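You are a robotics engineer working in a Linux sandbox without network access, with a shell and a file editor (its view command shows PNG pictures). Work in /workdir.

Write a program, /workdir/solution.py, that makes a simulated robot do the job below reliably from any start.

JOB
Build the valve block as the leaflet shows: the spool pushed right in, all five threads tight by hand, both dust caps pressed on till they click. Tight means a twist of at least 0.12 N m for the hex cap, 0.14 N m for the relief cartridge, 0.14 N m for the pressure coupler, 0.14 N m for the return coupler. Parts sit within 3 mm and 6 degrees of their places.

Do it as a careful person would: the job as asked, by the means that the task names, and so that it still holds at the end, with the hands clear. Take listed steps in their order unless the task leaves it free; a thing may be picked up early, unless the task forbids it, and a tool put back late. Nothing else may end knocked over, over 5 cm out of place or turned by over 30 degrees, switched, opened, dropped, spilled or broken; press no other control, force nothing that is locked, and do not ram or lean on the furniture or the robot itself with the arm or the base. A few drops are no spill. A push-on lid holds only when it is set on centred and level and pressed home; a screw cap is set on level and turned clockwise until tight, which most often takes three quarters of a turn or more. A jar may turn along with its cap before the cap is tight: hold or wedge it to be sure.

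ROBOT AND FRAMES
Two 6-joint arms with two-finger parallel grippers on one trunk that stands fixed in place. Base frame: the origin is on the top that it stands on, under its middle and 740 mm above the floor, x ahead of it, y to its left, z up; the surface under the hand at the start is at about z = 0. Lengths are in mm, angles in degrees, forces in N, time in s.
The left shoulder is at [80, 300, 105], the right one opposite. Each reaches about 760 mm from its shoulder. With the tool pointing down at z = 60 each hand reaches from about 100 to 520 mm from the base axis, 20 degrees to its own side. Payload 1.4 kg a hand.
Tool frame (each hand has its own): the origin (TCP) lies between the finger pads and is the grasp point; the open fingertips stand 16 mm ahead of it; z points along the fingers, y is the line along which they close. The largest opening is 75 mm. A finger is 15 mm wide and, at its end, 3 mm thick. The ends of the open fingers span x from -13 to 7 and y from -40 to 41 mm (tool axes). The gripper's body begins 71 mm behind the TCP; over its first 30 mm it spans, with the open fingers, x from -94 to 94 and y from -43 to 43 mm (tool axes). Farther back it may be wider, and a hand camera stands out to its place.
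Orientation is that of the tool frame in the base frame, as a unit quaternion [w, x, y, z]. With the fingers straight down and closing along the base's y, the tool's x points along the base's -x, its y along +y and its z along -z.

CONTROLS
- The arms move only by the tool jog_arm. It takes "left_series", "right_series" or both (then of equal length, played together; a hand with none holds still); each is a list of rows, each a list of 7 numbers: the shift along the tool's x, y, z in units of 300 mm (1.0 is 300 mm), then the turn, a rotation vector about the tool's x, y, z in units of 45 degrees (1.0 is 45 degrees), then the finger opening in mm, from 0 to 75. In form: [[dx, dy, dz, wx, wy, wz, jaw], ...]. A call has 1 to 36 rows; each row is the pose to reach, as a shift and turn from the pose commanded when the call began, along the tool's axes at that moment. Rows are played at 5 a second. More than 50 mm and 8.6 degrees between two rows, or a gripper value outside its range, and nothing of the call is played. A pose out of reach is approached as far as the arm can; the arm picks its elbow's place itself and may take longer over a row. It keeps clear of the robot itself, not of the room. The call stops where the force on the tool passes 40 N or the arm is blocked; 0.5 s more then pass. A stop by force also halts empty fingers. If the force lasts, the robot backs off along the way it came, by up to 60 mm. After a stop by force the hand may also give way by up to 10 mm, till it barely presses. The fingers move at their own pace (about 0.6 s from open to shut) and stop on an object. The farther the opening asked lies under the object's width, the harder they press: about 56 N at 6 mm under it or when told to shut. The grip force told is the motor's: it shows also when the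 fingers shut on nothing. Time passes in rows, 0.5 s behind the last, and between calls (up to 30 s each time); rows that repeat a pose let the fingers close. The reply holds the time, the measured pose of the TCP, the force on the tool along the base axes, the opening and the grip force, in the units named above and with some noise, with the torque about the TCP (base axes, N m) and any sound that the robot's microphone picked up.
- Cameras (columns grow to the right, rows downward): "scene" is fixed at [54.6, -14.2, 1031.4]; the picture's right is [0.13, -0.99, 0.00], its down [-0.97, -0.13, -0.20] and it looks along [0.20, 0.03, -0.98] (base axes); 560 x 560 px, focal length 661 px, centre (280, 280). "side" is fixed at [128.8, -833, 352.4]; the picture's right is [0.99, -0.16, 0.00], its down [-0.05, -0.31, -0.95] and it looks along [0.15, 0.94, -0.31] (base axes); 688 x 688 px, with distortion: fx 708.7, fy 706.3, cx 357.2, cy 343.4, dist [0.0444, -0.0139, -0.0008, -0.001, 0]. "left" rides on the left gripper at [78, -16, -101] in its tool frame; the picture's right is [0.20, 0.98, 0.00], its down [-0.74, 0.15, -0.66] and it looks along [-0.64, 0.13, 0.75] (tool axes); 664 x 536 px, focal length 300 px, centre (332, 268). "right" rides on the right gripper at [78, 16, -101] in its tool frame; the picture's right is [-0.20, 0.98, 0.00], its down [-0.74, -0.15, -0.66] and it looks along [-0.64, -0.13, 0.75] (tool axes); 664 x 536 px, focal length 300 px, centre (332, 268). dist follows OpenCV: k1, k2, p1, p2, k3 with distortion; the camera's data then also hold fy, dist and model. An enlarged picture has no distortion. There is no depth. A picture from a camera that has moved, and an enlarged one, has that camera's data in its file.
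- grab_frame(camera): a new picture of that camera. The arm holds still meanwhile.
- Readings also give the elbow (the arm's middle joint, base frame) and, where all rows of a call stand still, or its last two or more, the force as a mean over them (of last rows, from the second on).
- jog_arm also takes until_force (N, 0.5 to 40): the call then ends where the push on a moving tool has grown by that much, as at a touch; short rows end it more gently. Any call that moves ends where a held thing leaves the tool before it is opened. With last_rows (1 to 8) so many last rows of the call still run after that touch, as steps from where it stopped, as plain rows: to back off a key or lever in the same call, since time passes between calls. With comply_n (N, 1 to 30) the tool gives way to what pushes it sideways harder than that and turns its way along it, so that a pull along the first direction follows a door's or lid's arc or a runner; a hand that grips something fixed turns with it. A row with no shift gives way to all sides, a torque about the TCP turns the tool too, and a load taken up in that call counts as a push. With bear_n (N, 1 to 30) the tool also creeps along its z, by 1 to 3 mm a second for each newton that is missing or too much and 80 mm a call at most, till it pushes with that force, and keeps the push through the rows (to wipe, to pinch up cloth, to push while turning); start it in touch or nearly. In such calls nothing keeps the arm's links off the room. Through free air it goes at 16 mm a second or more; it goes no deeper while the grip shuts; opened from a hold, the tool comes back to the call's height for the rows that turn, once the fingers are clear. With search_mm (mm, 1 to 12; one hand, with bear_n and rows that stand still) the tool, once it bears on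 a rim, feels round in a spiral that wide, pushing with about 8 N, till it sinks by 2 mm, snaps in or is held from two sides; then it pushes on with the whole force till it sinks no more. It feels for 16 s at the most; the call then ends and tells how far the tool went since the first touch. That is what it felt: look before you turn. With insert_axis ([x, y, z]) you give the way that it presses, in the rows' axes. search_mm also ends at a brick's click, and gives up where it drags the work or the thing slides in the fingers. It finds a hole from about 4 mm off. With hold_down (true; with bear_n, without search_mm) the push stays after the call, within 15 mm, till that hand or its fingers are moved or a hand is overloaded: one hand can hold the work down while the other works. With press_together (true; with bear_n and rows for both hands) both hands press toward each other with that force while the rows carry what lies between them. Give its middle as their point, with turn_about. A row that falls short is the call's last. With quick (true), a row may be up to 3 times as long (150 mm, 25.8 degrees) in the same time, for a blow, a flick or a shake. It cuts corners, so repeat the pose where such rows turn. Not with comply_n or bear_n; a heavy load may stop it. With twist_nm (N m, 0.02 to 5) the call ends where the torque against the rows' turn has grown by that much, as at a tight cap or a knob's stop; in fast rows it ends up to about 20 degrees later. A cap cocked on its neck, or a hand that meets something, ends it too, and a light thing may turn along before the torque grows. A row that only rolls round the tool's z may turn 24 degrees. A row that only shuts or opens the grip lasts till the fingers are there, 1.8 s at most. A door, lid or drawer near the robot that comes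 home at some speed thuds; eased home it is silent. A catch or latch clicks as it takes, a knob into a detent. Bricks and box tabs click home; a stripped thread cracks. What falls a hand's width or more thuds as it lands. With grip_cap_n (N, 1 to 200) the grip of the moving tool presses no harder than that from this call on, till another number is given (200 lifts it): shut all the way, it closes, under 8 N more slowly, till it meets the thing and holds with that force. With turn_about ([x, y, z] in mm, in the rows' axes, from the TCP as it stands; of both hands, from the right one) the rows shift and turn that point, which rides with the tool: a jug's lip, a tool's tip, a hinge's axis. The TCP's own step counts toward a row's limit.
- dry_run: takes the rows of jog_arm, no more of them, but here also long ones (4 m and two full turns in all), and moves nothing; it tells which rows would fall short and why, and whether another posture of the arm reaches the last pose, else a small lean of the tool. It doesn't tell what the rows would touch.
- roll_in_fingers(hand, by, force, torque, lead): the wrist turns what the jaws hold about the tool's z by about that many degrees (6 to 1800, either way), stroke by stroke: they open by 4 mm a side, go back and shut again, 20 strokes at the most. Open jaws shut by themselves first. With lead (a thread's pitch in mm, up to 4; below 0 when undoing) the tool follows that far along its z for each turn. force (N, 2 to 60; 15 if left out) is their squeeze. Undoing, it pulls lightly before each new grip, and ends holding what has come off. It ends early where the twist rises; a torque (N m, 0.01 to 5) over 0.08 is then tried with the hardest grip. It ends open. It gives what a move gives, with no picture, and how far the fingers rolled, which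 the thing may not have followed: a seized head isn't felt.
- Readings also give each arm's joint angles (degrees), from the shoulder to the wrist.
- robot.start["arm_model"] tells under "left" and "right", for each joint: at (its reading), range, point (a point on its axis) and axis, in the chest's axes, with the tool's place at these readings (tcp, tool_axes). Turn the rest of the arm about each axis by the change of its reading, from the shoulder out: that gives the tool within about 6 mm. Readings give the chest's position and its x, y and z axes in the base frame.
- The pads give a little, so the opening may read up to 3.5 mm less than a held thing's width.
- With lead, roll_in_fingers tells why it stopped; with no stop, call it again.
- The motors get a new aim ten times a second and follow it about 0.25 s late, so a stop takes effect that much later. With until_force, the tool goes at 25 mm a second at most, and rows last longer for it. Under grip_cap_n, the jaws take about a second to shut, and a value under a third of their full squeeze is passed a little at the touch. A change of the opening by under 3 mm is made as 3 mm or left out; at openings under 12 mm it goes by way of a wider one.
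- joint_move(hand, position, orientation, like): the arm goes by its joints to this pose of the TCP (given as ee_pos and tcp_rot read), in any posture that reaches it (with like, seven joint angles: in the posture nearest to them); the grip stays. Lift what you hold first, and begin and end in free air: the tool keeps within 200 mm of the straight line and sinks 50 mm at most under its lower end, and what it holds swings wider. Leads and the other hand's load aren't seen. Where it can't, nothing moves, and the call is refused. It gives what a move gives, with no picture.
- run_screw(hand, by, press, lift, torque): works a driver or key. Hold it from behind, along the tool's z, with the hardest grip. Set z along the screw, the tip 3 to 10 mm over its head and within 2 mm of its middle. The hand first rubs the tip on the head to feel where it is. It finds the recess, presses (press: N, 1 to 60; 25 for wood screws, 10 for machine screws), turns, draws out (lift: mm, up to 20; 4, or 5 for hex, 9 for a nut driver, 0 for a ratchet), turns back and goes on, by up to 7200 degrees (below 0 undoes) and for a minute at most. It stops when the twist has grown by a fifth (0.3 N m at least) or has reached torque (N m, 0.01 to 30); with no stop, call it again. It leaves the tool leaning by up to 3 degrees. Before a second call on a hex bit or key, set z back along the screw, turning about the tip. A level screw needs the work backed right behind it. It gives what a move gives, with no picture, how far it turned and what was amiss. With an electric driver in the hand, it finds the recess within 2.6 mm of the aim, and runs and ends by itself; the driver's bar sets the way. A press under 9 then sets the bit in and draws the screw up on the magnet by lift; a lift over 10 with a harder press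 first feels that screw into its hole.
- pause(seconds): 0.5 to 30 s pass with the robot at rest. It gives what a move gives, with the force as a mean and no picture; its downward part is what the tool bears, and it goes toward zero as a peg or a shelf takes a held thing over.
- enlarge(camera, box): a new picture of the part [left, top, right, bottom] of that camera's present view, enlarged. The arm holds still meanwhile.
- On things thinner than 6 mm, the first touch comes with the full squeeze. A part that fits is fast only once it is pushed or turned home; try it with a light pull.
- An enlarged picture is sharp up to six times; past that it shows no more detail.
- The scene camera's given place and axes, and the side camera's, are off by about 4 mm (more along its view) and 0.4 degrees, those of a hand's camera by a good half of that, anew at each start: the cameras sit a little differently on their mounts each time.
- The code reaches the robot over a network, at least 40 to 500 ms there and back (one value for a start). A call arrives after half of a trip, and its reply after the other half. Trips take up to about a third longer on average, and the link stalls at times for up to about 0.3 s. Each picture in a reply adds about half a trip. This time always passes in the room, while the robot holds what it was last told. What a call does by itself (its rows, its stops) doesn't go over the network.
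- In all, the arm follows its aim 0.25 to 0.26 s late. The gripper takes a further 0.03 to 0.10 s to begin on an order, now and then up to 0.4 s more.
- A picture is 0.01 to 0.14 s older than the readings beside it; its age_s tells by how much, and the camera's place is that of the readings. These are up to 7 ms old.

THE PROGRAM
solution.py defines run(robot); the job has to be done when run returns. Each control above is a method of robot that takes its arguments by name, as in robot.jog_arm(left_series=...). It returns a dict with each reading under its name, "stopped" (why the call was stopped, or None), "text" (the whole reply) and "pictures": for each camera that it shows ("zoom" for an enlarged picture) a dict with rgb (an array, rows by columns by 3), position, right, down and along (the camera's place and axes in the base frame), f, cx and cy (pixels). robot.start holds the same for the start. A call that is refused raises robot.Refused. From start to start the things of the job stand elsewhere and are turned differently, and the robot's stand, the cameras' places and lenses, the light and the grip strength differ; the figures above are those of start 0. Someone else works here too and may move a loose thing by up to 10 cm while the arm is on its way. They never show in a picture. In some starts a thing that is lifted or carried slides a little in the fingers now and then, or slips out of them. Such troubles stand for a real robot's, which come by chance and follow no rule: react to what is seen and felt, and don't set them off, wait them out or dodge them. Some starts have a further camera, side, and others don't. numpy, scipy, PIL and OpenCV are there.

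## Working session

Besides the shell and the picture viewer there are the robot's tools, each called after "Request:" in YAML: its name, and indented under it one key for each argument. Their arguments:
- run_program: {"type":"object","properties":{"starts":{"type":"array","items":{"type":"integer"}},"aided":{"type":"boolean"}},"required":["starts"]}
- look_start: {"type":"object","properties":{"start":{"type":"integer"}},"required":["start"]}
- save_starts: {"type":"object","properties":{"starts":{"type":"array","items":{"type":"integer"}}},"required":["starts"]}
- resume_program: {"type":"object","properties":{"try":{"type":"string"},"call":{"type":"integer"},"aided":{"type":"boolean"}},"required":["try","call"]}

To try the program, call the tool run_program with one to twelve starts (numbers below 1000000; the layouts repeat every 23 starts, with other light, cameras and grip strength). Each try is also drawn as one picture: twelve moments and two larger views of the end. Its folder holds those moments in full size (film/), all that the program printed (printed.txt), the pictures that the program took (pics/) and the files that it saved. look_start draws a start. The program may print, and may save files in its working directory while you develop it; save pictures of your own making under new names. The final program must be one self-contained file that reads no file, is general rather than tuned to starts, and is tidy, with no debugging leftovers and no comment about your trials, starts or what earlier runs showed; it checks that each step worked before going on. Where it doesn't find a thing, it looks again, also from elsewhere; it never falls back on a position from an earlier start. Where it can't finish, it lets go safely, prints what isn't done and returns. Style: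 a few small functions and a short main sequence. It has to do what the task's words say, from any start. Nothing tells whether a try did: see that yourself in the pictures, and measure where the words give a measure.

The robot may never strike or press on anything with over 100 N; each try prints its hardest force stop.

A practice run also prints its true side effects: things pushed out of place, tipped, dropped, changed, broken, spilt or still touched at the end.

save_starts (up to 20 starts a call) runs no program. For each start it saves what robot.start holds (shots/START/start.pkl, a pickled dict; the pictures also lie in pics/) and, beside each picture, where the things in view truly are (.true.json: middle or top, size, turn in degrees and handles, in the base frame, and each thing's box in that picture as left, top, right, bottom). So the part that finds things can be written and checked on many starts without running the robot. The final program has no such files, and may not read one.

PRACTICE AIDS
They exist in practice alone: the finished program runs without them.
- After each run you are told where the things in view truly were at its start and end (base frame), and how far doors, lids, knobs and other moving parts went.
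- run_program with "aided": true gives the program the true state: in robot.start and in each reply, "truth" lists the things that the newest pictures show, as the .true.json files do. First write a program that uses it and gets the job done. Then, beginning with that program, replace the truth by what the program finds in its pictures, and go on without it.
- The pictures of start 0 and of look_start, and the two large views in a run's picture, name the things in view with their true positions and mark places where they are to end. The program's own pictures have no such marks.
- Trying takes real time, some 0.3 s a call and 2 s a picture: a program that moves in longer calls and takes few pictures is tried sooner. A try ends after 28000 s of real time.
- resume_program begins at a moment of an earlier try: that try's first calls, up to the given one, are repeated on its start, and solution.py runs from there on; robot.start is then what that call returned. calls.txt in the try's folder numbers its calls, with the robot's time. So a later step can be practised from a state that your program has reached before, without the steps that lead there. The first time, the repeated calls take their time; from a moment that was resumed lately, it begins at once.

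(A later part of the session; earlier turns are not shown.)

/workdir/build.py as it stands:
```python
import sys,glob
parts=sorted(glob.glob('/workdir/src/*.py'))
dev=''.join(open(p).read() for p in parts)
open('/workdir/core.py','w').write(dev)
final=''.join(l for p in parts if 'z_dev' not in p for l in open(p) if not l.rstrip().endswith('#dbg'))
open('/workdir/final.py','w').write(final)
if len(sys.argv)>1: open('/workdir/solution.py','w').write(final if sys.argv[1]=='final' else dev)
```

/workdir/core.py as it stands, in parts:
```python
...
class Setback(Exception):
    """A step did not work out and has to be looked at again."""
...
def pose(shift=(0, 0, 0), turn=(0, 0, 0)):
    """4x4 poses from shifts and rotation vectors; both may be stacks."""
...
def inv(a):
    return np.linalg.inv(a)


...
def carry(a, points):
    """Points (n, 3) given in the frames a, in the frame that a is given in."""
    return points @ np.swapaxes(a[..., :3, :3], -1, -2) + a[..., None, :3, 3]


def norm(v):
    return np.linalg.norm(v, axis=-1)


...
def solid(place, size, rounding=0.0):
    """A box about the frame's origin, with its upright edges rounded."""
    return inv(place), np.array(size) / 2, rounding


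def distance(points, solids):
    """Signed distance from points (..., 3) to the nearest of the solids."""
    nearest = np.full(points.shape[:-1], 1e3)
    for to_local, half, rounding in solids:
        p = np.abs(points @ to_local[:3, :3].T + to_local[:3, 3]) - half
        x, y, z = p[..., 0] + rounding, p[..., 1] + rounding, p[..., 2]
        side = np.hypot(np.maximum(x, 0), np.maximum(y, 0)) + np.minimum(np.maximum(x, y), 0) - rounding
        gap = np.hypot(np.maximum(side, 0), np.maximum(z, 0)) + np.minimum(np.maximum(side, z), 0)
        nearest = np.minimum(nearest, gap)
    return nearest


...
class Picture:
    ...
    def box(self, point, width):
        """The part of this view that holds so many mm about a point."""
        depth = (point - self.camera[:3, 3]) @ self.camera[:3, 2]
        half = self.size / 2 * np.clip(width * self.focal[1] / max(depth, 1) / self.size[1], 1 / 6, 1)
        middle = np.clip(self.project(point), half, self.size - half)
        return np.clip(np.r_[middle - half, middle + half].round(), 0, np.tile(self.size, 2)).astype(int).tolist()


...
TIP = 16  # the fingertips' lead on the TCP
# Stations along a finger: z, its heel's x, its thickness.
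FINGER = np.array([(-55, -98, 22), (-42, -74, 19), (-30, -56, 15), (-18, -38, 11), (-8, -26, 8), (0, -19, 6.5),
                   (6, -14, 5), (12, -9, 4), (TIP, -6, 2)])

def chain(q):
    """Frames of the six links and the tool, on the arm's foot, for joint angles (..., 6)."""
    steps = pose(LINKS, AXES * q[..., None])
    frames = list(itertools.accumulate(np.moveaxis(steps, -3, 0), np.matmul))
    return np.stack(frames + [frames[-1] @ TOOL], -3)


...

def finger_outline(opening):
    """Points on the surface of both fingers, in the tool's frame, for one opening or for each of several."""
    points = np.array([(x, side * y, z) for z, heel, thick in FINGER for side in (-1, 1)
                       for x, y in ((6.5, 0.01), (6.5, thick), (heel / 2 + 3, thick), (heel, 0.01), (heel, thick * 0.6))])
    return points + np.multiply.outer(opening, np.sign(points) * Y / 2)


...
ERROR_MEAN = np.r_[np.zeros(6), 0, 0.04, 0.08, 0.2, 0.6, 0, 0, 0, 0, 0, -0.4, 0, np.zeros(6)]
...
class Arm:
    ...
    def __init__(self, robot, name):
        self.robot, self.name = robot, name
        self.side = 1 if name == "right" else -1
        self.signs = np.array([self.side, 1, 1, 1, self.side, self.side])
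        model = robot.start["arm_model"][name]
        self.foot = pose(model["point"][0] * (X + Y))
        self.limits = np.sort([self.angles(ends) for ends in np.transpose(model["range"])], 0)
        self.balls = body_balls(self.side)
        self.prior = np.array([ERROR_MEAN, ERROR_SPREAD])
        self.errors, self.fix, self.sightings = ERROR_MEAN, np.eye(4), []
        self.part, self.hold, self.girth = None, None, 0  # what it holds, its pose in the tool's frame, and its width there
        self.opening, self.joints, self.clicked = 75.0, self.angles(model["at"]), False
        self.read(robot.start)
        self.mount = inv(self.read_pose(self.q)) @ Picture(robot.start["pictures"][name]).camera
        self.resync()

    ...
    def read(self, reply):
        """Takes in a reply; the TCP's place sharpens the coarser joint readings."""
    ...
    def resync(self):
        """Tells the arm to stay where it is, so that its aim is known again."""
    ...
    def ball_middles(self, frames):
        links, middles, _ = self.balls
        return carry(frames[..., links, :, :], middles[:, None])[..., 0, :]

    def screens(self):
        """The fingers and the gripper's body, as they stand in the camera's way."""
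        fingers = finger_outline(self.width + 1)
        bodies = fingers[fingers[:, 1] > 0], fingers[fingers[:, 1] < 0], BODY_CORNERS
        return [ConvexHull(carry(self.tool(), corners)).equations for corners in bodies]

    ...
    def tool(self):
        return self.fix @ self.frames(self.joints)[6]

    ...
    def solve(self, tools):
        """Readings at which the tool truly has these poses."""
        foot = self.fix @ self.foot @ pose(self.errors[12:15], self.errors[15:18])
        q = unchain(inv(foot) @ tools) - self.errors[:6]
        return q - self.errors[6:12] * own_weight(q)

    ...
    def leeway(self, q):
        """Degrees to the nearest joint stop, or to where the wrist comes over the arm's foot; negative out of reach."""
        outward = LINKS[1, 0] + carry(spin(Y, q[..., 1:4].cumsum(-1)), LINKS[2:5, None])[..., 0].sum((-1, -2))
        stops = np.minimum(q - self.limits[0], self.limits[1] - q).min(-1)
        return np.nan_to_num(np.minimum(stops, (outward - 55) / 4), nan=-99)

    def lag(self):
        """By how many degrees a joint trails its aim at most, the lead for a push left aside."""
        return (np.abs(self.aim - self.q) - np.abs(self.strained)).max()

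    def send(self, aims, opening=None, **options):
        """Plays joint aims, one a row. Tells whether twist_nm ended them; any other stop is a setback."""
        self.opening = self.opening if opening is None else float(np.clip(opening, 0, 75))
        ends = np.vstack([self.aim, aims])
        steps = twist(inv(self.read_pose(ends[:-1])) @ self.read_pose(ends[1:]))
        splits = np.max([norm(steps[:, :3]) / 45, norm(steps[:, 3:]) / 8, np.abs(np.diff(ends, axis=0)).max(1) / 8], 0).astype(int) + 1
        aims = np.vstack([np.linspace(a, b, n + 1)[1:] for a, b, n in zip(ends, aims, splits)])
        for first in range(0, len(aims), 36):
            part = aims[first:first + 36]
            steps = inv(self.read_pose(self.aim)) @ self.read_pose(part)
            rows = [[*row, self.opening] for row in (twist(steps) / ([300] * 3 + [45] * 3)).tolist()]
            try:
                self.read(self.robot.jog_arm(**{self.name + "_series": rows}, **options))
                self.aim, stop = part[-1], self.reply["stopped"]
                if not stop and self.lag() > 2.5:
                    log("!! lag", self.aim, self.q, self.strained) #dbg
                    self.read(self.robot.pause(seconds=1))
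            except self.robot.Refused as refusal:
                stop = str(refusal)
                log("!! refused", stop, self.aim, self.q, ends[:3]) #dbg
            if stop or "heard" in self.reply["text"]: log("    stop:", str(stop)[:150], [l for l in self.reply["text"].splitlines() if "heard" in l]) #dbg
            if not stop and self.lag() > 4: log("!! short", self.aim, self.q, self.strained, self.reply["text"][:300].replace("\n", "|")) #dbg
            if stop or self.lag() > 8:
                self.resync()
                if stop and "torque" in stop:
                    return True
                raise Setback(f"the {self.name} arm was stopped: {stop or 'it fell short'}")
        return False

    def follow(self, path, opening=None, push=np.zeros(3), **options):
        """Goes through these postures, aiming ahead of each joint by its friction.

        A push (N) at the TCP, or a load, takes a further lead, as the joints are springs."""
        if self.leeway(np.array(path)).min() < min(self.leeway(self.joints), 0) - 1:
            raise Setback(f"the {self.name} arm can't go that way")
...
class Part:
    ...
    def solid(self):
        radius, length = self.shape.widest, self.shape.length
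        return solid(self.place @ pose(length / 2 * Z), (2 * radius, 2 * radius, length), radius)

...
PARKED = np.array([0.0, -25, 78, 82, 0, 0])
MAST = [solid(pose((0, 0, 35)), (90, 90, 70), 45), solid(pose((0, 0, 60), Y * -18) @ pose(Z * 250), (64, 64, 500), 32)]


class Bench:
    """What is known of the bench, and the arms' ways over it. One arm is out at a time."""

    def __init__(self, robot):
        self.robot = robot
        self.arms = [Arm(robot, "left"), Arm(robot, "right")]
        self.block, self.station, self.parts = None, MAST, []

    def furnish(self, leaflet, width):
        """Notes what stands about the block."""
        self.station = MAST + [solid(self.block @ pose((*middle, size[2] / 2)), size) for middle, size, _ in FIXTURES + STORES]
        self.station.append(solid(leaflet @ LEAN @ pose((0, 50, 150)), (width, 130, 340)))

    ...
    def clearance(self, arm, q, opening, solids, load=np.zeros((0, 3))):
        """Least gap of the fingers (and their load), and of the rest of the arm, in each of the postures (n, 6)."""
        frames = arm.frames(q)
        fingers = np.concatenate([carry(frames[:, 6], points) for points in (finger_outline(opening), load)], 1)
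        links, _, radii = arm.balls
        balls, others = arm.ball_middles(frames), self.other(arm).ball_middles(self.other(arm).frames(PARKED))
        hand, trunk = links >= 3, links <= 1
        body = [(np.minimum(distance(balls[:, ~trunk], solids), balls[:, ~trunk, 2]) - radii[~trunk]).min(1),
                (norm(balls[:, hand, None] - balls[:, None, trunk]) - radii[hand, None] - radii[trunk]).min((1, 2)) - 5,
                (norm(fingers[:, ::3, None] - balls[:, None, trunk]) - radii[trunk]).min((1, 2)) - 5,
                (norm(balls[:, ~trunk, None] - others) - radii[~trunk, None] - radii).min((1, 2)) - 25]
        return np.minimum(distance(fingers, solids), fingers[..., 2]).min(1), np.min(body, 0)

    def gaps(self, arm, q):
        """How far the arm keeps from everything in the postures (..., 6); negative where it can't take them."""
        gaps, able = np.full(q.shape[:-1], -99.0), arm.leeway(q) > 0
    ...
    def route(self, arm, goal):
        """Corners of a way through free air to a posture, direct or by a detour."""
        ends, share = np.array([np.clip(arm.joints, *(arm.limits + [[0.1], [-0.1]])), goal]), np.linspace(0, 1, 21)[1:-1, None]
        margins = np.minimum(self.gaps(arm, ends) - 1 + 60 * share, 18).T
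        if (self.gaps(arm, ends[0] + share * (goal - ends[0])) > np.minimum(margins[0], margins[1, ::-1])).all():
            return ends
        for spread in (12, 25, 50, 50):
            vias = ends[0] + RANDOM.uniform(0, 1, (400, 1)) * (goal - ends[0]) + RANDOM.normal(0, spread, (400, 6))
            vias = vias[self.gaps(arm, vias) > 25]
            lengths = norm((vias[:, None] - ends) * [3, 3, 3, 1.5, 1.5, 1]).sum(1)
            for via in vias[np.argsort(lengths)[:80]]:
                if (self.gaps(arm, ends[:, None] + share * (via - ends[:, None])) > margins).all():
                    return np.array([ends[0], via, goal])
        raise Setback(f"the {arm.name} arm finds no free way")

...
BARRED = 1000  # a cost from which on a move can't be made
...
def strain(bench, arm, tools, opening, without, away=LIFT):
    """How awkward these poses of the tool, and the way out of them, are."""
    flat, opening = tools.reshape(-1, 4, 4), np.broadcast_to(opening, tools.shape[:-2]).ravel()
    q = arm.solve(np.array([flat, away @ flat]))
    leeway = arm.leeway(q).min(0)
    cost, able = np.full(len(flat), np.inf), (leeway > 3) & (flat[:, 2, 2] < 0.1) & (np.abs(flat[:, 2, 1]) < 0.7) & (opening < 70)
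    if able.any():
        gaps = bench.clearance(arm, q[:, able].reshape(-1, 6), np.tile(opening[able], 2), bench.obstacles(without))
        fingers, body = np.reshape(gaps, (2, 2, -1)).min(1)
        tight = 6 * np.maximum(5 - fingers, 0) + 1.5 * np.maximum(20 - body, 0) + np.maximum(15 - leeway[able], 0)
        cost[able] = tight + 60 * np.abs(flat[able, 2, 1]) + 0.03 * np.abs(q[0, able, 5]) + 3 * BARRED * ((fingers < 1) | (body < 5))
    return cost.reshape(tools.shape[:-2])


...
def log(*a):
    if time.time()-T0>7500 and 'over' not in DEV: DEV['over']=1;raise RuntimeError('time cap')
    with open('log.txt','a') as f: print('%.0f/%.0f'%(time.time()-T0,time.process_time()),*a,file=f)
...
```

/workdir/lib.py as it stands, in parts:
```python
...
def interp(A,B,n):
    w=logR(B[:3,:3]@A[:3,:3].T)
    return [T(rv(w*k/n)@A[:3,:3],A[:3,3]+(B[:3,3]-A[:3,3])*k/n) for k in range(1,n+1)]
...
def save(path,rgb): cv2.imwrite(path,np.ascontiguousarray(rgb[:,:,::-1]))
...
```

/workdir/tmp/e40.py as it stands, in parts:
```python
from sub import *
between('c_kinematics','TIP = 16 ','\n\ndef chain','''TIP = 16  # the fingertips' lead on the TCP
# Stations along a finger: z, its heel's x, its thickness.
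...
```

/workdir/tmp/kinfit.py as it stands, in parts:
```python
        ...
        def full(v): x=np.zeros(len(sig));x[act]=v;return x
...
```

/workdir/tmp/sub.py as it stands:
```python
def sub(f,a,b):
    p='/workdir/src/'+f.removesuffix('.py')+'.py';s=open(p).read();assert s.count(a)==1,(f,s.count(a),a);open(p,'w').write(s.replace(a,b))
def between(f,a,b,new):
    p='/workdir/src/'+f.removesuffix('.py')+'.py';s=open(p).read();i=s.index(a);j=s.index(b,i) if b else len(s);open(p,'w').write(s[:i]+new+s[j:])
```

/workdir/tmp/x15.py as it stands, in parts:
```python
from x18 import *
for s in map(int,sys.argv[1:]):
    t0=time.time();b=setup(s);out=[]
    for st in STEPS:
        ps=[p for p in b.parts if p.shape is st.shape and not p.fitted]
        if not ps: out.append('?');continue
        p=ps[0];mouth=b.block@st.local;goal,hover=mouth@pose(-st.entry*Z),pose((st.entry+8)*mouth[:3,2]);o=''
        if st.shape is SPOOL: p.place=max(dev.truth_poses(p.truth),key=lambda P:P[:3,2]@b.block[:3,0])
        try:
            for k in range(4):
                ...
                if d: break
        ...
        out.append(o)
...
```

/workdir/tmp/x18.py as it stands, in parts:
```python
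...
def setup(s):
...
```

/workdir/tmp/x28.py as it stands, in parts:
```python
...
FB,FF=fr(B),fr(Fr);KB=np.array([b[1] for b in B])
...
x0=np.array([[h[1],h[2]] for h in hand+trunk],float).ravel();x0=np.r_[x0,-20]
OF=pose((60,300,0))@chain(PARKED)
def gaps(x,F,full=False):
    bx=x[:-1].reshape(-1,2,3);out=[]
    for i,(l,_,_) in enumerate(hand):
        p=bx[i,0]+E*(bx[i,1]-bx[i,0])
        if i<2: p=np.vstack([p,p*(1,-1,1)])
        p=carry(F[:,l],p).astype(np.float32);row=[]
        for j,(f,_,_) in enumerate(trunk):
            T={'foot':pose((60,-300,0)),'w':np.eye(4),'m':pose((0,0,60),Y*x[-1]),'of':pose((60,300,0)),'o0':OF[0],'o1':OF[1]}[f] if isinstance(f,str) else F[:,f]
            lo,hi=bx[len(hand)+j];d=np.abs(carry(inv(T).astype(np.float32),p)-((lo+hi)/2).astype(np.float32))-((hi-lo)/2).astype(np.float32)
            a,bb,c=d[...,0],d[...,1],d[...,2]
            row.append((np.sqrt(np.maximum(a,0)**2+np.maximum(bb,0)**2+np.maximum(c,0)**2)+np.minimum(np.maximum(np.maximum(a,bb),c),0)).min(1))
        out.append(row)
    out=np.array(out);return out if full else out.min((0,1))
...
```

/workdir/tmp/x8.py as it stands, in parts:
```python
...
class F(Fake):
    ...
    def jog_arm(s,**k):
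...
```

```bash
cd /workdir/tmp; cat > x29.py <<'E'
from x28 import *
keep=KB!=3;FB=FB[keep][:1300];x=x0.copy();n=6*len(hand);idx=list(range(n+30))+[len(x)-1]
res=lambda x:gaps(x,FB)
for it in range(7):
    r=res(x);J=np.array([(res(x+.5*np.eye(len(x))[i])-r)/.5 for i in idx]).T;w=1/(1+(r/5)**2)
    x[idx]-=np.linalg.solve(J.T*w@J+(.3+.1)*np.eye(len(idx)),J.T@(w*r)+.1*(x-x0)[idx]);print(it,np.quantile(r,[.02,.1,.25,.5,.75,.9,.98]),flush=True)
np.save('box2.npy',x);print(x[:-1].reshape(-1,6).round(),x[-1])
E
time python3 x29.py
```

```text
0 [-10.43  -6.26  -3.55  -1.24   1.39   4.39   7.3 ]
1 [-8.49 -5.04 -2.84 -0.61  1.87  4.37  7.69]
2 [-7.57 -4.63 -2.54 -0.28  2.04  4.21  7.73]
3 [-7.37 -4.58 -2.41 -0.23  1.96  4.04  7.59]
4 [-7.4  -4.42 -2.36 -0.24  1.99  4.03  7.87]
5 [-7.37 -4.41 -2.38 -0.16  2.02  4.1   7.75]
6 [-7.42 -4.38 -2.32 -0.16  1.97  4.04  7.86]
[[ -23.   17.  -22.   12.   26.   11.]
 [ -82.   14.  -74.    8.   39.  -31.]
 [ -99.  -48.  -90.    5.   47.  -60.]
 [ -72.  -29. -188.  -17.   28.  -92.]
 [  56.    8. -131.   98.   33. -102.]
 [  -8.   -4. -134.   70.   22. -111.]
 [ -98.  -29.   22.   36.   25.  102.]
 [ -31.  -99.  -50.   31.  102.   59.]
 [ -40.  -23.   79.   55.   30.  141.]
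 [ -40.  -26.  -19.   39.   23.  300.]
 [ -41.  -34.  -50.   38.   38.   62.]
 [ -12.  -12.    5.   29.   17.  500.]
 [ -34. -104.  -50.   34.  104.   58.]
 [ -40.  -25.   70.   52.   25.  140.]
 [ -40.  -25.  -23.   38.   25.  300.]] -23.235131115610656
real	1m21.865s
user	1m21.038s
sys	0m1.671s
```

View /workdir/shots/13/pics/000_scene.png

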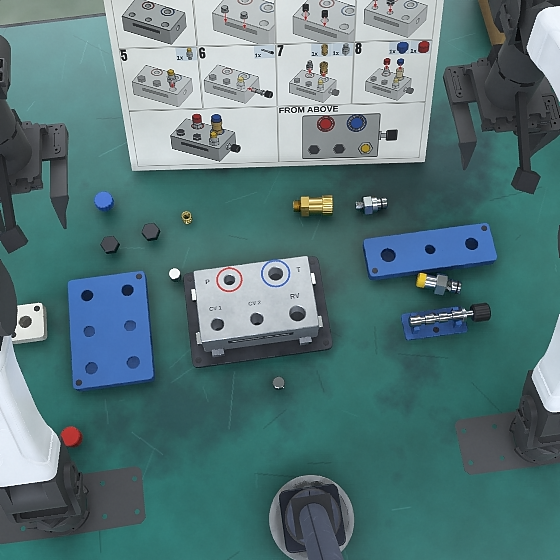

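```bash
cd /workdir/tmp; cp -r ../src ../src_bak_0400; cat > e1.py <<'E'
from sub import *
sub('a_geometry','''def distance(points, solids):''','''def cage(low, high):
    """Points along the edges of a box."""
    grid = np.array(list(itertools.product(*(np.linspace(a, b, (b - a) // 22 + 2) for a, b in zip(low, high)))))
    return grid[((grid == low) | (grid == high)).sum(1) > 1]


def distance(points, solids):''')
between('c_kinematics','FINGER = np.array','def chain','''FINGER = np.array([(-88, -98, 27), (-55, -98, 22), (-42, -74, 19), (-30, -56, 15), (-18, -38, 11), (-8, -26, 8),
                   (0, -19, 6.5), (6, -14, 5), (12, -9, 4), (TIP, -6, 2)])
# The boxes by which the robot keeps clear of itself: the shut fingers, the rest of the right hand, the first two links.
FINGER_CAGE = np.vstack([cage((-23, -9, -22), (11, 9, 13)), cage((-83, -21, -74), (8, 21, -31)), cage((-98, -10, -90), (6, 10, -59))])
HAND_CAGE = np.vstack([cage((-98, -47, -90), (6, 47, -59)), cage((-72, -29, -188), (-17, 29, -92)),
                       cage((56, 7, -131), (98, 33, -102)), cage((-8, -4, -132), (70, 21, -110))])
TRUNK = [(pose((7, 0, 107)), (94, 54, 68)), (pose((0, 0, 140)), (80, 50, 320))]


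''')
sub('c_kinematics',', cage((-98, -10, -90), (6, 10, -59))])','])')
sub('c_kinematics','''cage((-83, -21, -74), (8, 21, -31))''','''cage((-83, -21, -90), (8, 21, -31))''')
between('c_kinematics','def finger_outline','','''def spread_apart(points, opening):
    """Points on the shut fingers as they stand at one opening, or at each of several."""
    return points + np.multiply.outer(opening, np.sign(points) * Y / 2)


def finger_outline(opening):
    """Points on the surface of both fingers, in the tool's frame."""
    points = [(x, side * y, z) for z, heel, thick in FINGER for side in (-1, 1)
              for x, y in ((6.5, 0.01), (6.5, thick), (heel / 2 + 3, thick), (heel, 0.01), (heel, thick * 0.6))]
    return spread_apart(np.array(points), opening)


def body_balls(side):
    """Balls (link, middle, radius) that cover the arm from the elbow to the fingers; link 6 is the tool."""
    balls = [(6, (x, y, -73), 17) for x in (-88, -60, -30, -2) for y in (-33, -11, 11, 33)]
    balls += [(6, (-44, 0, z), 33) for z in (-105, -135, -165)]
    balls += [(6, (88, side * 18, -112), 18), (6, (50, side * 12, -118), 9), (6, (15, side * 7, -121), 9)]
    balls += [(3, (-70, 0, 72), 42), (3, (-40, 0, 72), 38), (3, (0, 0, 35), 38)]
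    balls += [(2, (-60, 0, z), 38) for z in (245, 195, 145, 95, 45)] + [(2, (0, 0, 0), 42)]
    return [np.array(column) for column in zip(*balls)]


def trunk_solids(frames):
    return [solid(frame @ place, size) for frame, (place, size) in zip(frames, TRUNK)]


''')
sub('d_arm','''    def screens(self):''','''    def hand_gap(self, frames, opening, solids=()):
        """How far the boxes of the hand keep from the arm's first links, and from solids."""
        cages = spread_apart(FINGER_CAGE, opening), HAND_CAGE * (1, self.side, 1)
        hand = np.concatenate([carry(frames[:, 6], points) for points in cages], 1)
        own = [distance(carry(inv(frames[:, link]), hand), [solid(*box)]) for link, box in enumerate(TRUNK)]
        return np.min([distance(hand, solids), *own], (0, 2))

    def screens(self):''')
sub('d_arm','''        self.errors, self.fix, self.sightings = ERROR_MEAN, np.eye(4), []
''','''        self.errors, self.fix, self.sightings = ERROR_MEAN, np.eye(4), []
        self.refused = [np.full(6, np.inf)]  # postures that the robot wouldn't take
''')
between('d_arm','''            try:
                self.read(self.robot.jog_arm''','''        return False

    def follow''','''            try:
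                self.read(self.robot.jog_arm(**{self.name + "_series": rows}, **options))
                self.aim, stop = part[-1], self.reply["stopped"]
                short = self.reply.get(f"{self.name} hand out of reach, approached as far as the arm can")
                if not stop and self.lag() > 2.5:
                    log("!! lag", self.aim, self.q, self.strained) #dbg
                    self.read(self.robot.pause(seconds=1))
            except self.robot.Refused as refusal:
                stop, short = str(refusal), None
                log("!! refused", stop, self.aim, self.q, ends[:3]) #dbg
            if stop or "heard" in self.reply["text"]: log("    stop:", str(stop)[:150], [l for l in self.reply["text"].splitlines() if "heard" in l]) #dbg
            if short or not stop and self.lag() > 4: log("!! short", self.name, self.aim, self.q, short) #dbg
            if not stop and self.lag() > (1.5 if short else 8):
                stop = "it fell short"
                self.refused.append(self.aim)
            if stop or short:
                self.resync()
            if stop and "torque" in stop:
                return True
            if stop:
                raise Setback(f"the {self.name} arm was stopped: {stop}")
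''')
between('h_bench','MAST = [','class Bench','''MAST = [solid(np.eye(4), (90, 90, 140), 45), solid(pose((0, 0, 60), Y * -18) @ pose(Z * 250), (60, 60, 500), 30)]
FOOT = [(72, 200, 16), (72, 72, 140)]  # an arm's plate and its base


''')
sub('h_bench','''        self.block, self.station, self.parts = None, MAST, []
''','''        self.stand = MAST + [solid(arm.foot, size) for arm in self.arms for size in FOOT]
        self.guarded = [MAST[1], solid(np.eye(4), (82, 78, 126))] + [solid(arm.foot, (64, 204, 118)) for arm in self.arms]
        self.block, self.station, self.parts = None, self.stand, []
''')
sub('h_bench','''self.station = MAST + [solid(self.block''','''self.station = self.stand + [solid(self.block''')
between('h_bench','''        """Least gap of the fingers''','''    def gaps''','''        """Least gap of the fingers (and their load), and of the rest of the arm, in each of the postures (n, 6).

        The robot also holds a hand off its own body, by boxes and by its bare readings."""
        other, frames, radii = self.other(arm), arm.frames(q), arm.balls[2]
        parked, balls = other.frames(PARKED), arm.ball_middles(frames)
        fingers = np.concatenate([carry(frames[:, 6], points) for points in (finger_outline(opening), load)], 1)
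        solids = solids + trunk_solids(parked)
        body = [(np.minimum(distance(balls, solids), balls[..., 2]) - radii).min(1),
                (norm(balls[:, :, None] - other.ball_middles(parked)) - radii[:, None] - radii).min((1, 2)) - 25,
                arm.hand_gap(frames, opening) + 4,
                arm.hand_gap(arm.foot @ chain(q), opening, self.guarded + trunk_solids(other.foot @ chain(PARKED))) + 7]
        return np.minimum(distance(fingers, solids), fingers[..., 2]).min(1), np.min(body, 0)

''')
sub('h_bench','np.linspace(0, 1, 21)[1:-1, None]','np.linspace(0, 1, 31)[1:-1, None]')
sub('i_plan','''        tight = 6 * np.maximum(5 - fingers, 0) + 1.5 * np.maximum(20 - body, 0) + np.maximum(15 - leeway[able], 0)
        cost[able] = tight + 60 * np.abs(flat[able, 2, 1]) + 0.03 * np.abs(q[0, able, 5]) + 3 * BARRED * ((fingers < 1) | (body < 5))
''','''        tight = 6 * np.maximum(5 - fingers, 0) + np.interp(body, (5, 12, 20), (60, 12, 0)) + np.maximum(15 - leeway[able], 0)
        refused = np.abs(q[:, able, None] - np.array(arm.refused)).max(-1).min((0, 2)) < 6
        barred = (fingers < 1) | (body < 5) | refused
        cost[able] = tight + 60 * np.abs(flat[able, 2, 1]) + 0.03 * np.abs(q[0, able, 5]) + 3 * BARRED * barred
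''')
E
python3 e1.py; cd ..; python3 build.py; cd tmp; cat > x30.py <<'E'
from x28 import *
b=setup(0);arm=b.arms[1];o=b.arms[0];S=b.guarded+trunk_solids(o.foot@chain(PARKED));print(len(FINGER_CAGE),len(HAND_CAGE))
g=arm.hand_gap(FB,32.,S)
for k in range(5): print(k,np.quantile(g[KB==k],[.02,.1,.25,.5,.75,.9,.98]))
print(np.quantile(arm.hand_gap(FF,32.,S),[0,.1,.5,.9]))
import x24
g=arm.hand_gap(x24.FB,75.,S);print(np.quantile(g,[.02,.1,.25,.5,.75,.9,.98]))
E
python3 x30.py
```

```text
52 132
0 [-7.36 -4.12 -1.98  0.25  2.61  4.6   8.46]
1 [-8.04 -5.04 -2.69 -0.24  2.48  4.9   7.16]
2 [-6.76 -3.99 -2.23 -0.01  2.37  4.81  8.09]
3 [-9.83 -6.5  -2.9   0.64  4.07  9.63 26.37]
4 [-13.91  -8.12  -4.06  -0.83   2.64   6.16  23.4 ]
[-21.09  -8.01  -0.02  13.45]
[-9.27 -4.72 -1.78  1.41  4.53  7.75 15.8 ]
```

```bash
cd /workdir/tmp; (OMP_NUM_THREADS=1 python3 x15.py 13 12 21 19 7 11 16 22 20 10 3 2 14 5 17 18 0 1 4 6 8 9 > x15.out 2>&1 &) ; ./L 019_start132 170 | sed -n '/== pressure/,$p' | grep -av '!! lag' | head -120
```

```text
2386/157 == pressure coupler at P
2395/159 rivals [('pres', 91, 0.39, 0.85), ('popp', 91, 0.22, 0.51), ('popp', 89, 0.21, 0.47)]
2395/159 #163 pressure coupler 0.85
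2395/159 direct left 25.20732502445074
2395/159 move left 25 True pitch 50.0
2395/159 play 15.999483165292382 16.0 [4.8 4.8 4.8 4.8]
2401/160 #164 pre 0.70
2401/160 pre 0.7 [0.7 0. 0.6]
2411/160 settle [10. 8.6 7.7 7.2 7.6 8.1 7.2 7.]
2412/160 grip 0.0 15.999483165292382
2412/160 !! setback the fingers missed the pressure coupler
2422/161 rivals [('pres', 91, 0.42, 0.85), ('popp', 89, 0.19, 0.31), ('popp', 89, 0.18, 0.28)]
2422/161 #165 pressure coupler 0.85
2422/162 direct left 88.56548432188059
2425/165 move left 61 False pitch 80.0
2425/165 play 21.25583368348703 16.0 [4.4 4.4 4.4 4.4]
2433/166 #166 pre 0.51
2433/166 pre 0.51 [0.6 -2.2 0.9]
2439/166 settle [10.8 8.2 7.4 7.4 7.5 7.6]
2441/166 grip 15.2 21.25583368348703
2441/166 !! setback the fingers missed the pressure coupler
2455/167 rivals [('pres', 90, 0.47, 1.14), ('popp', 89, 0.24, 0.48), ('popp', 91, 0.2, 0.39)]
2455/167 #167 pressure coupler 1.14
2455/167 direct left 131.63622065409817
2462/174 any grasp left 72.17750800400668 46.10479116048585 9.201769281687419
2465/176 any grasp right 50.70567580132956 46.10479116048585 16.498106883545592
2465/176 move left 51 False pitch 77.0
2465/176 play 27.712068985728834 16.0 [5.3 5.3 5.4 5.4]
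2481/177 #168 pre 0.55
2481/177 pre 0.55 [0.3 -0.7 0.]
2487/177 settle [10. 8.2 7.8 7.5 7.3 7.3 7.2]
2489/177 grip 26.7 27.712068985728834
2494/178 #169 hand 0.63
2494/178 in hand 0.63 [-0.3 0. 1.6] 0.2 26.7
2511/179 #170 hand 0.63
2511/179 in hand 0.63 [0. 0. -0.] 0.1 26.7
2526/180 rivals [('pres', 90, 0.39, 0.72), ('popp', 90, 0.24, 0.45), ('popp', 93, 0.23, 0.4)]
2526/180 #171 pressure coupler 0.72
2526/181 direct left 35.968671694803795
2526/181 move left 36 True pitch 55.0
2526/181 play 15.999994838011144 16.0 [3.4 3.4 3.4 3.4]
2531/181 #172 pre 0.67
2531/181 pre 0.67 [-1.5 1. 0.2]
2535/181 settle [4. 1.9 1.2 0.9]
2537/181 grip 15.0 15.999994838011144
2541/182 #173 hand 0.75
2541/182 in hand 0.75 [0.1 -0.6 -0.1] 0.6 15.0
2550/182 #174 block 0.86
2550/182 register 0.86 [0.5 -0.4 -0.]
2552/182 #175 hand 0.66
2552/182 in hand 0.66 [0.2 -0.3 -0.4] 0.3 15.0
2552/182 set_in -6.1 11.6
2560/182 settle [11.9 8.9 8.9 8.8 8.7]
2560/182 lower -4.0 [-6. 6.3 2.1 0.4 0.8]
2567/182 settle [8.7 8. 7.8 7.6 7.8 7.6]
2567/182 lower -1.0 [-4.4 6.2 1.2 0.3 0.]
2576/182 settle [7.7 7.3 7.4 6.5 6.7 6.4 6.6]
2576/182 lower 2.0 [-3.2 5.7 0.6 0.2 -0.5]
2580/182 feed F 0 stride 2 sway 0 [-2.9 6.7 0.7 -0.4 -0.2] [2.5, 0.5, 1.8]
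2586/182 feed F 1 stride 1.5 sway 2 [-5.2 8.3 0.9 0.5 0.1] [-2.8, -0.5, 0.3]
2593/182 feed F 2 stride 1.5 sway 4 [-5.3 8. 0.5 0.3 0.1] [-3.8, -1.9, 0.2]
2601/182 feed F 3 stride 1.5 sway 5 [-5.1 9.2 0.4 0.3 0.] [-4.5, -1.0, 1.1]
2604/182 #176 block 0.89
2604/182 register 0.89 [-0.5 0.5 0.]
2607/183 #177 hand 0.71
2607/183 in hand 0.71 [0.4 -0.2 -0.5] 0.3 15.0
2607/183 set_in -1.7 13.5
2623/183 settle [9.7 6.5 5.8 5.2 5.1 5.4 10.1 8.7]
2623/183 lower -4.0 [-3.7 5.4 3.4 0.4 0.1]
2631/183 settle [6.6 5.6 5.4 5.8 5.8 5.7 5.8]
2631/183 lower -1.0 [-3.3 4.7 2.9 0.2 -0.1]
2637/183 settle [6.1 5.6 5.4 5.4 5.5]
2637/183 lower 2.0 [-1.9 5. 1.5 -0. -0.8]
2638/183 gauge -1.7090961188369036 [0.2 -0.2 -1.]
2651/183 settle [10.7 8.4 8.4 8. 7.4 6.2 6.6 6.7]
2651/183 lower -4.0 [-4.8 4.2 0.3 -0.6 0.6]
2657/183 settle [6.4 6.5 7.6 7.5 7.5 7.4]
2657/183 lower -1.0 [-4.2 6.1 1.5 0.8 0.2]
2672/183 settle [7.5 6. 4.8 5.3 5. 4.9 5.4 5.9]
2672/183 lower 2.0 [-2.8 5.1 0.1 0.6 -0.4]
2675/183 feed F 0 stride 2 sway 0 [-2.7 5.6 0.3 0. -0.2] [-0.9, -0.9, 0.2]
2682/183 feed F 1 stride 1.5 sway 2 [-5.5 8.9 -0.1 0.2 0.1] [-1.9, -0.2, 1.6]
2689/183 feed F 2 stride 1.5 sway 4 [-5.3 9.4 -0.5 0.3 0.1] [-4.0, -1.0, 0.8]
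2695/183 feed F 3 stride 1.5 sway 5 [-5.1 9.3 -0.7 0.3 -0.] [-0.7, -1.6, 1.4]
2698/183 #178 block 0.83
2698/183 register 0.83 [0.2 0.1 0.7]
2699/184 #179 hand 0.66
2699/184 in hand 0.66 [0.1 0. -0.] 0.0 15.0
2699/184 set_in -0.9 13.7
2712/184 settle [10. 7. 7. 7.6 6.5 6.6 6.6 6.5]
2712/184 lower -4.0 [-3.9 5.3 4.7 0.5 0.2]
2724/184 settle [6.7 6.3 5.1 5.5 5.2 4.7 5.4 5.4]
2724/184 lower -1.0 [-3.6 4.1 1.5 0.3 0.1]
2732/184 settle [5.6 5.6 5.1 5.1 4.9 5.1]
2732/184 lower 2.0 [-2.2 4.4 0.5 -0.3 -0.5]
2735/184 feed F 0 stride 2 sway 0 [-2.9 6.2 0.8 0.1 -0.2] [-1.0, 0.6, 0.6]
2741/184 feed F 1 stride 1.5 sway 2 [-4.1 8.2 0.8 0.4 0.2] [-5.8, -1.4, 0.6]
2748/184 feed F 2 stride 1.5 sway 4 [-4.4 8.4 0.2 0.3 0.2] [-3.8, -2.0, 0.6]
2755/184 feed F 3 stride 1.5 sway 5 [-4.8 9.7 0.1 0.3 0.1] [-1.2, -2.1, 2.6]
2758/184 #180 block 0.89
2758/184 register 0.89 [-0.6 -0.1 -0.5]
2760/184 #181 hand 0.72
2760/184 in hand 0.72 [-0.2 -0. 0.] 0.3 15.0
2760/184 set_in -0.1 13.1
2769/184 settle [10.6 8.3 7.6 7.6 7.5 7.5]
2769/184 lower -4.0 [-4. 6.3 5.6 0.3 0.]
2775/184 settle [7.7 6.7 6.9 6.8 6.7]
2775/184 lower -1.0 [-3.6 5.7 2. 0.4 -0.1]
2781/184 settle [6.9 6.5 6.5 6.8 6.7 6.6]
2781/184 lower 2.0 [-2.3 6. 1.5 0.3 -0.7]
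2783/184 gauge -2.563347020281661 [0.3 -0.1 -1.]
2795/184 settle [10.4 7.5 6.3 7. 5.4 5.8 9.5 8.5]
2795/184 lower -4.0 [-3.8 6.2 4.7 -0.1 0.3]
2805/184 settle [7.4 6.9 6. 6.4 5.9 5.6 5.6 5.7]
2805/184 lower -1.0 [-3.9 4.1 0.7 -0.2 0.2]
2813/184 settle [5.8 7. 6.6 6.6 6.6 6.6]
2813/184 lower 2.0 [-3. 5.8 -0.6 0.3 -0.3]
2817/184 feed F 0 stride 2 sway 0 [-1.5 6.1 -0.4 0.3 -0.2] [2.0, 0.3, 1.7]
2824/184 feed F 1 stride 1.5 sway 2 [-4.1 8.7 -0.6 0.6 -0.1] [-4.8, -0.4, 0.3]
2830/184 feed F 2 stride 1.5 sway 4 [-5.2 9.2 -0.4 0.5 0.1] [-4.8, -1.7, 1.0]
```

```bash
cd /workdir/tmp; ./L 019_start132 170 | grep -a -n '!! lag\|!! short\|^[0-9/]* ==' | cut -c1-140 | head -40; ./L 019_start132 170 | grep -a 'settle' | awk '{print $1, $NF}' | tr '\n' ' ' | cut -c1-1800
```

```text
179:583/83 == poppet at CV1
227:692/91 == poppet at CV2
302:854/118 == spring at CV1
340:938/121 == spring at CV2
378:1024/126 == hex cap at CV1
450:1409/132 !! lag [-50. 14.9 97.6 70. -0.7 12.5] [-48.9 15.6 97.2 70.2 -0.8 6.3] [0. 0. 0. 0. 0. 0.]
451:1412/132 !! short [-50. 14.9 97.6 70. -0.7 12.5] [-48.9 15.6 97.2 70.2 -0.8 6.5] [0. 0. 0. 0. 0. 0.] time: 704.2|left_ee_pos: [251.8, 90
453:1417/132 !! lag [-51.1 14.5 98.1 69.9 -0.2 19.9] [-49.9 15. 97.9 69.5 -0.4 13.7] [0. 0. 0. 0. 0. 0.]
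454:1420/132 !! short [-51.1 14.5 98.1 69.9 -0.2 19.9] [-49.9 15. 97.9 69.6 -0.4 14.] [0. 0. 0. 0. 0. 0.] time: 709.7|left_ee_pos: [252.3, 8
456:1427/132 !! lag [-52.1 13.9 98.8 69.7 -0.6 27.4] [-51.1 14.3 98.8 69.2 -0.6 22.3] [0. 0. 0. 0. 0. 0.]
457:1430/132 !! short [-52.1 13.9 98.8 69.7 -0.6 27.4] [-51.1 14.3 98.8 69.2 -0.6 22.6] [0. 0. 0. 0. 0. 0.] time: 715.2|left_ee_pos: [252.6,
473:1473/133 == hex cap at CV2
523:1790/138 !! lag [55.3 29.2 77. 72.1 0.6 55.1] [56.2 29.5 76.7 71.3 0.8 48.8] [0. 0. 0. 0. 0. 0.]
524:1793/139 !! short [55.3 29.2 77. 72.1 0.6 55.1] [56.1 29.5 76.7 71.3 0.8 49.] [0. 0. 0. 0. 0. 0.] time: 963.3|left_ee_pos: [263.8, 301.4
526:1801/139 !! lag [54.8 27.8 79.1 71.4 0.3 63.3] [55.6 28.3 78.6 70.6 1. 57.] [0. 0. 0. 0. 0. 0.]
527:1804/139 !! short [54.8 27.8 79.1 71.4 0.3 63.3] [55.6 28.3 78.6 70.6 1. 57.2] [0. 0. 0. 0. 0. 0.] time: 968.9|left_ee_pos: [263.8, 301.
529:1810/139 !! lag [54.4 26.3 81.3 70.6 0.3 71.6] [55.3 26.7 80.9 70. 1. 66.3] [0. 0. 0. 0. 0. 0.]
530:1812/139 !! short [54.4 26.3 81.3 70.6 0.3 71.6] [55.3 26.8 80.9 70.1 1. 66.6] [0. 0. 0. 0. 0. 0.] time: 974.4|left_ee_pos: [263.8, 301.
546:1862/140 == relief cartridge at RV
599:2204/148 !! lag [62. 20.9 85.2 72.9 1. -46.2] [62.6 20.3 86. 72.4 0.5 -48.8] [0. 0. 0. 0. 0. 0.]
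616:2261/151 == spool at the side bore
669:2386/157 == pressure coupler at P
677:2403/160 !! lag [-57.8 -16.9 148.2 25.2 30.1 44.3] [-55.3 -16.2 147.4 26. 30.6 46.1] [0. 0. 0. 0. 0. 0.]
1263:4809/219 !! lag [-64.1 -16.7 141.8 20.1 17.4 20.3] [-61.5 -15.8 140.3 21.1 17.5 21.6] [0. 0. 0. 0. 0. 0.]
1266:4815/220 !! lag [-64.8 -11.9 146.4 11.8 15.6 19.1] [-62. -12.2 144.5 12.5 16.5 20.7] [0. 0. 0. 0. 0. 0.]
1267:4819/220 !! lag [-65. -13. 146.9 11.5 15.2 18.8] [-62.3 -12.6 145. 11.8 16. 20.7] [0. 0. 0. 0. 0. 0.]
1268:4822/220 !! lag [-65.1 -12.2 147. 12.4 15.2 18.8] [-62.4 -12.6 145.1 11.6 15.7 20.3] [0. 0. 0. 0. 0. 0.]
1269:4826/220 !! lag [-65.1 -12.2 146.9 12.8 15.2 18.8] [-62.5 -12.6 145.2 11.6 15.6 20.3] [0. 0. 0. 0. 0. 0.]
1446:5204/290 !! lag [-67.1 3.5 128.5 29. 19.5 38.3] [-64.6 2.5 126.4 30.2 19.5 39.4] [0. 0. 0. 0. 0. 0.]
1479:5269/306 !! lag [-68.4 4.8 125.3 26.8 15.7 29.3] [-65.9 4.7 124. 27.7 15.6 30.4] [0. 0. 0. 0. 0. 0.]
632/89 0.9] 658/90 [0.5] 663/90 0.6] 665/90 0.4] 666/90 0.6] 790/115 0.6] 812/116 0.5] 813/116 0.5] 822/116 0.6] 827/116 0.5] 871/119 0.2] 897/120 0.3] 899/120 0.6] 902/120 0.6] 904/120 0.3] 953/123 [0.5] 980/124 0.3] 986/124 0.8] 990/124 0.4] 995/124 0.8] 1042/127 [1.] 1061/128 [0.5] 1066/128 1.2] 1073/128 1.1] 1112/129 0.7] 1114/129 0.5] 1118/129 1.6] 1124/129 0.4] 1132/129 0.3] 1138/129 1.] 1176/132 [0.7] 1488/136 [0.6] 1510/136 0.5] 1511/136 0.6] 1513/136 0.6] 1552/138 0.8] 1879/143 1.] 1903/145 0.6] 1912/145 0.7] 1913/145 0.6] 1913/145 [0.7] 1962/148 [0.9] 2276/153 0.2] 2296/154 0.3] 2300/154 0.5] 2302/154 0.5] 2304/154 0.5] 2411/160 7.] 2439/166 7.6] 2487/177 7.2] 2535/181 0.9] 2560/182 8.7] 2567/182 7.6] 2576/182 6.6] 2623/183 8.7] 2631/183 5.8] 2637/183 5.5] 2651/183 6.7] 2657/183 7.4] 2672/183 5.9] 2712/184 6.5] 2724/184 5.4] 2732/184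 5.1] 2769/184 7.5] 2775/184 6.7] 2781/184 6.6] 2795/184 8.5] 2805/184 5.7] 2813/184 6.6] 2850/185 8.6] 2857/185 8.] 2871/185 7.3] 2911/186 8.] 2922/186 8.6] 2932/186 6.6] 2943/186 7.3] 2950/186 7.8] 2954/186 7.6] 3000/187 5.5] 3007/187 5.9] 3019/187 7.] 3070/190 6.5] 3109/192 4.7] 3113/192 4.9] 3120/192 4.] 3162/193 4.9] 3168/193 5.4] 3172/193 5.6] 3182/193 9.1] 3193/193 6.5] 3204/193 6.6] 3252/194 5.7] 3268/194 4.9] 3277/194 5.8] 3318/194 8.1] 3332/195 6.1] 3346/195 5.9] 3363/195 6.] 3374/195 3.8] 3385/195 3.8] 3428/195 7.] 3440/195 4.7] 3451/195 5.1] 3494/196 7.6] 3502/196 7.1] 3510/196 6.6] 3523/196 6.5] 3533/196 4.6] 3548/196 6.] 3594/197 7.4] 3602/197 6.8] 3613/197 6.3] 3657/200 2.1] 3691/201 5.3] 3699/201 5.8] 3703/201 5.7] 3746/202 6.7] 3754/202 5.9] 3761/202 5.9] 3773/202 4.5] 3779/202 5.6] 3788/202 5.] 3833/203 6.5] 3890/203 7.4] 3902/203 6.3] 3909/203 6.] 3927/203 6.2] 3936/203 6.2] 3947/203 5.8] 3991/204 5.4] 4001/204 6
```

```bash
cd /workdir/tmp; ./L 019_start131 130 | sed -n '/== hex cap at CV2/,$p' | grep -av '!! lag\|!! short' | head -70
```

```text
1431/130 == hex cap at CV2
1436/132 rivals [('hex ', 0, 0.8, 1.37), ('hex ', 178, 0.43, 0.38), ('hex ', 63, 0.23, 0.19)]
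1436/132 #139 hex cap 1.37
1437/132 direct left 2.506739317808506
1437/132 move left 3 True pitch 0.0
1437/132 play 22.000000000000057 22.0 [10.5 10.5 10.5 10.5]
1440/132 #140 pre 0.73
1440/132 pre 0.73 [1.2 0.1 0.4]
1443/132 settle [1.6 2.8 0.5]
1445/132 grip 21.0 22.000000000000057
1448/133 #141 hand 0.81
1448/133 in hand 0.81 [1.5 0.5 0.5] 0.1 21.0
1450/133 stop: stopped in row 5 (left hand): the held thing left the tool; the commanded pose is now the measured one
1452/133 !! setback the left arm was stopped: stopped in row 5 (left hand): the held thing left the tool; the commanded pose is no
1457/134 rivals [('popp', 87, 0.29, 0.65), ('hex ', 65, 0.2, 0.23), ('hex ', 65, 0.2, 0.23)]
1457/134 #142 poppet 0.65
1460/134 #143 tile
1462/136 guess hex cap 0.3 [350.7 244.1 9.5]
1467/137 rivals [('popp', 89, 0.28, 0.45), ('hex ', 62, 0.27, 0.37), ('popp', 89, 0.22, 0.34)]
1467/137 #144 poppet 0.45
1467/137 guess hex cap 0.24 [286.2 258. 69.5]
1470/138 rivals [('hex ', 1, 0.17, 0.2), ('popp', 3, 0.15, 0.39), ('hex ', 178, 0.13, 0.12)]
1470/138 #145 hex cap 0.20
1470/138 guess poppet 0.21 [284.7 223.3 7.6]
1473/139 rivals [('pres', 87, 0.18, 0.31), ('spoo', 90, 0.17, 0.15), ('spoo', 89, 0.15, 0.17)]
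1473/139 #146 pressure coupler 0.31
1473/139 guess hex cap 0.18 [172.4 252.3 9.5]
1475/140 rivals [('pres', 89, 0.19, 0.4), ('hex ', 0, 0.18, 0.19), ('hex ', 64, 0.15, 0.16)]
1475/140 #147 pressure coupler 0.40
1475/140 guess blue dust cap 0.18 [163.8 388.8 20.8]
1477/141 rivals [('blue', 60, 0.11, 0.19), ('blue', 0, 0.1, 0.16), ('blue', 60, 0.1, 0.11)]
1477/141 #148 blue dust cap 0.19
1477/141 guess blue dust cap 0.18 [163.6 322.8 20.8]
1480/142 rivals [('blue', 0, 0.16, 0.22), ('blue', 59, 0.14, 0.19), ('blue', 61, 0.12, 0.16)]
1480/142 #149 blue dust cap 0.22
1480/142 survey [307.2 232.3 0.] 18 191 5
1484/142 #150 tile
1486/144 guess blue dust cap 0.2 [288.1 321. 20.]
1488/145 rivals [('blue', 0, 0.13, 0.16), ('blue', 60, 0.11, 0.13), ('blue', 61, 0.11, 0.15)]
1488/145 #151 blue dust cap 0.16
1488/145 survey [352.4 277.1 0.] 17 173 5
1492/145 #152 tile
1495/148 guess hex cap 0.32 [195.8 118.7 69.5]
1498/149 rivals [('hex ', 179, 0.24, 0.22), ('hex ', 1, 0.18, 0.15), ('hex ', 63, 0.16, 0.13)]
1498/149 #153 hex cap 0.22
1498/149 guess hex cap 0.23 [248.3 133.5 69.5]
1501/150 rivals [('hex ', 63, 0.18, 0.24), ('pres', 90, 0.17, 0.24), ('hex ', 64, 0.17, 0.16)]
1501/150 #154 hex cap 0.24
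1501/150 guess poppet 0.19 [236.1 84. 67.6]
1504/151 rivals [('spoo', 89, 0.15, 0.14), ('popp', 91, 0.14, 0.33), ('pres', 93, 0.14, 0.27)]
1504/151 #155 spool 0.14
1504/151 guess hex cap 0.17 [281.3 155.8 10.4]
1507/152 rivals [('pres', 89, 0.13, 0.23), ('pres', 89, 0.12, 0.21), ('hex ', 65, 0.12, 0.14)]
1507/152 #156 pressure coupler 0.23
1507/152 guess poppet 0.17 [190.9 78.2 7.6]
1510/153 rivals [('pres', 95, 0.15, 0.3), ('hex ', 63, 0.14, 0.12), ('spoo', 90, 0.14, 0.11)]
1510/153 #157 pressure coupler 0.30
1510/153 guess poppet 0.17 [253.9 78. 7.6]
1513/154 rivals [('pres', 95, 0.15, 0.28), ('popp', 93, 0.13, 0.28), ('hex ', 63, 0.12, 0.13)]
1513/154 #158 pressure coupler 0.28
1513/154 guess hex cap 0.16 [281.1 122.8 10.4]
1516/155 rivals [('hex ', 65, 0.14, 0.17), ('pres', 89, 0.13, 0.21), ('popp', 91, 0.12, 0.21)]
1516/155 #159 hex cap 0.17
1516/155 survey [306.8 142.3 0.] 18 156 5
1520/156 #160 tile
1521/157 guess poppet 0.18 [244. 196.5 69.]
1526/158 rivals [('hex ', 64, 0.14, 0.18), ('pres', 90, 0.14, 0.17), ('hex ', 178, 0.13, 0.17)]
1526/158 #161 hex cap 0.18
1526/158 survey [262. 187.5 60.] 7 138 5
1530/158 #162 tile
```

```bash
cd /workdir/tmp; ./S 019_start131 3 500 139 141 142 143 144 150; cat x15.out
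```

```text
(no output)
```

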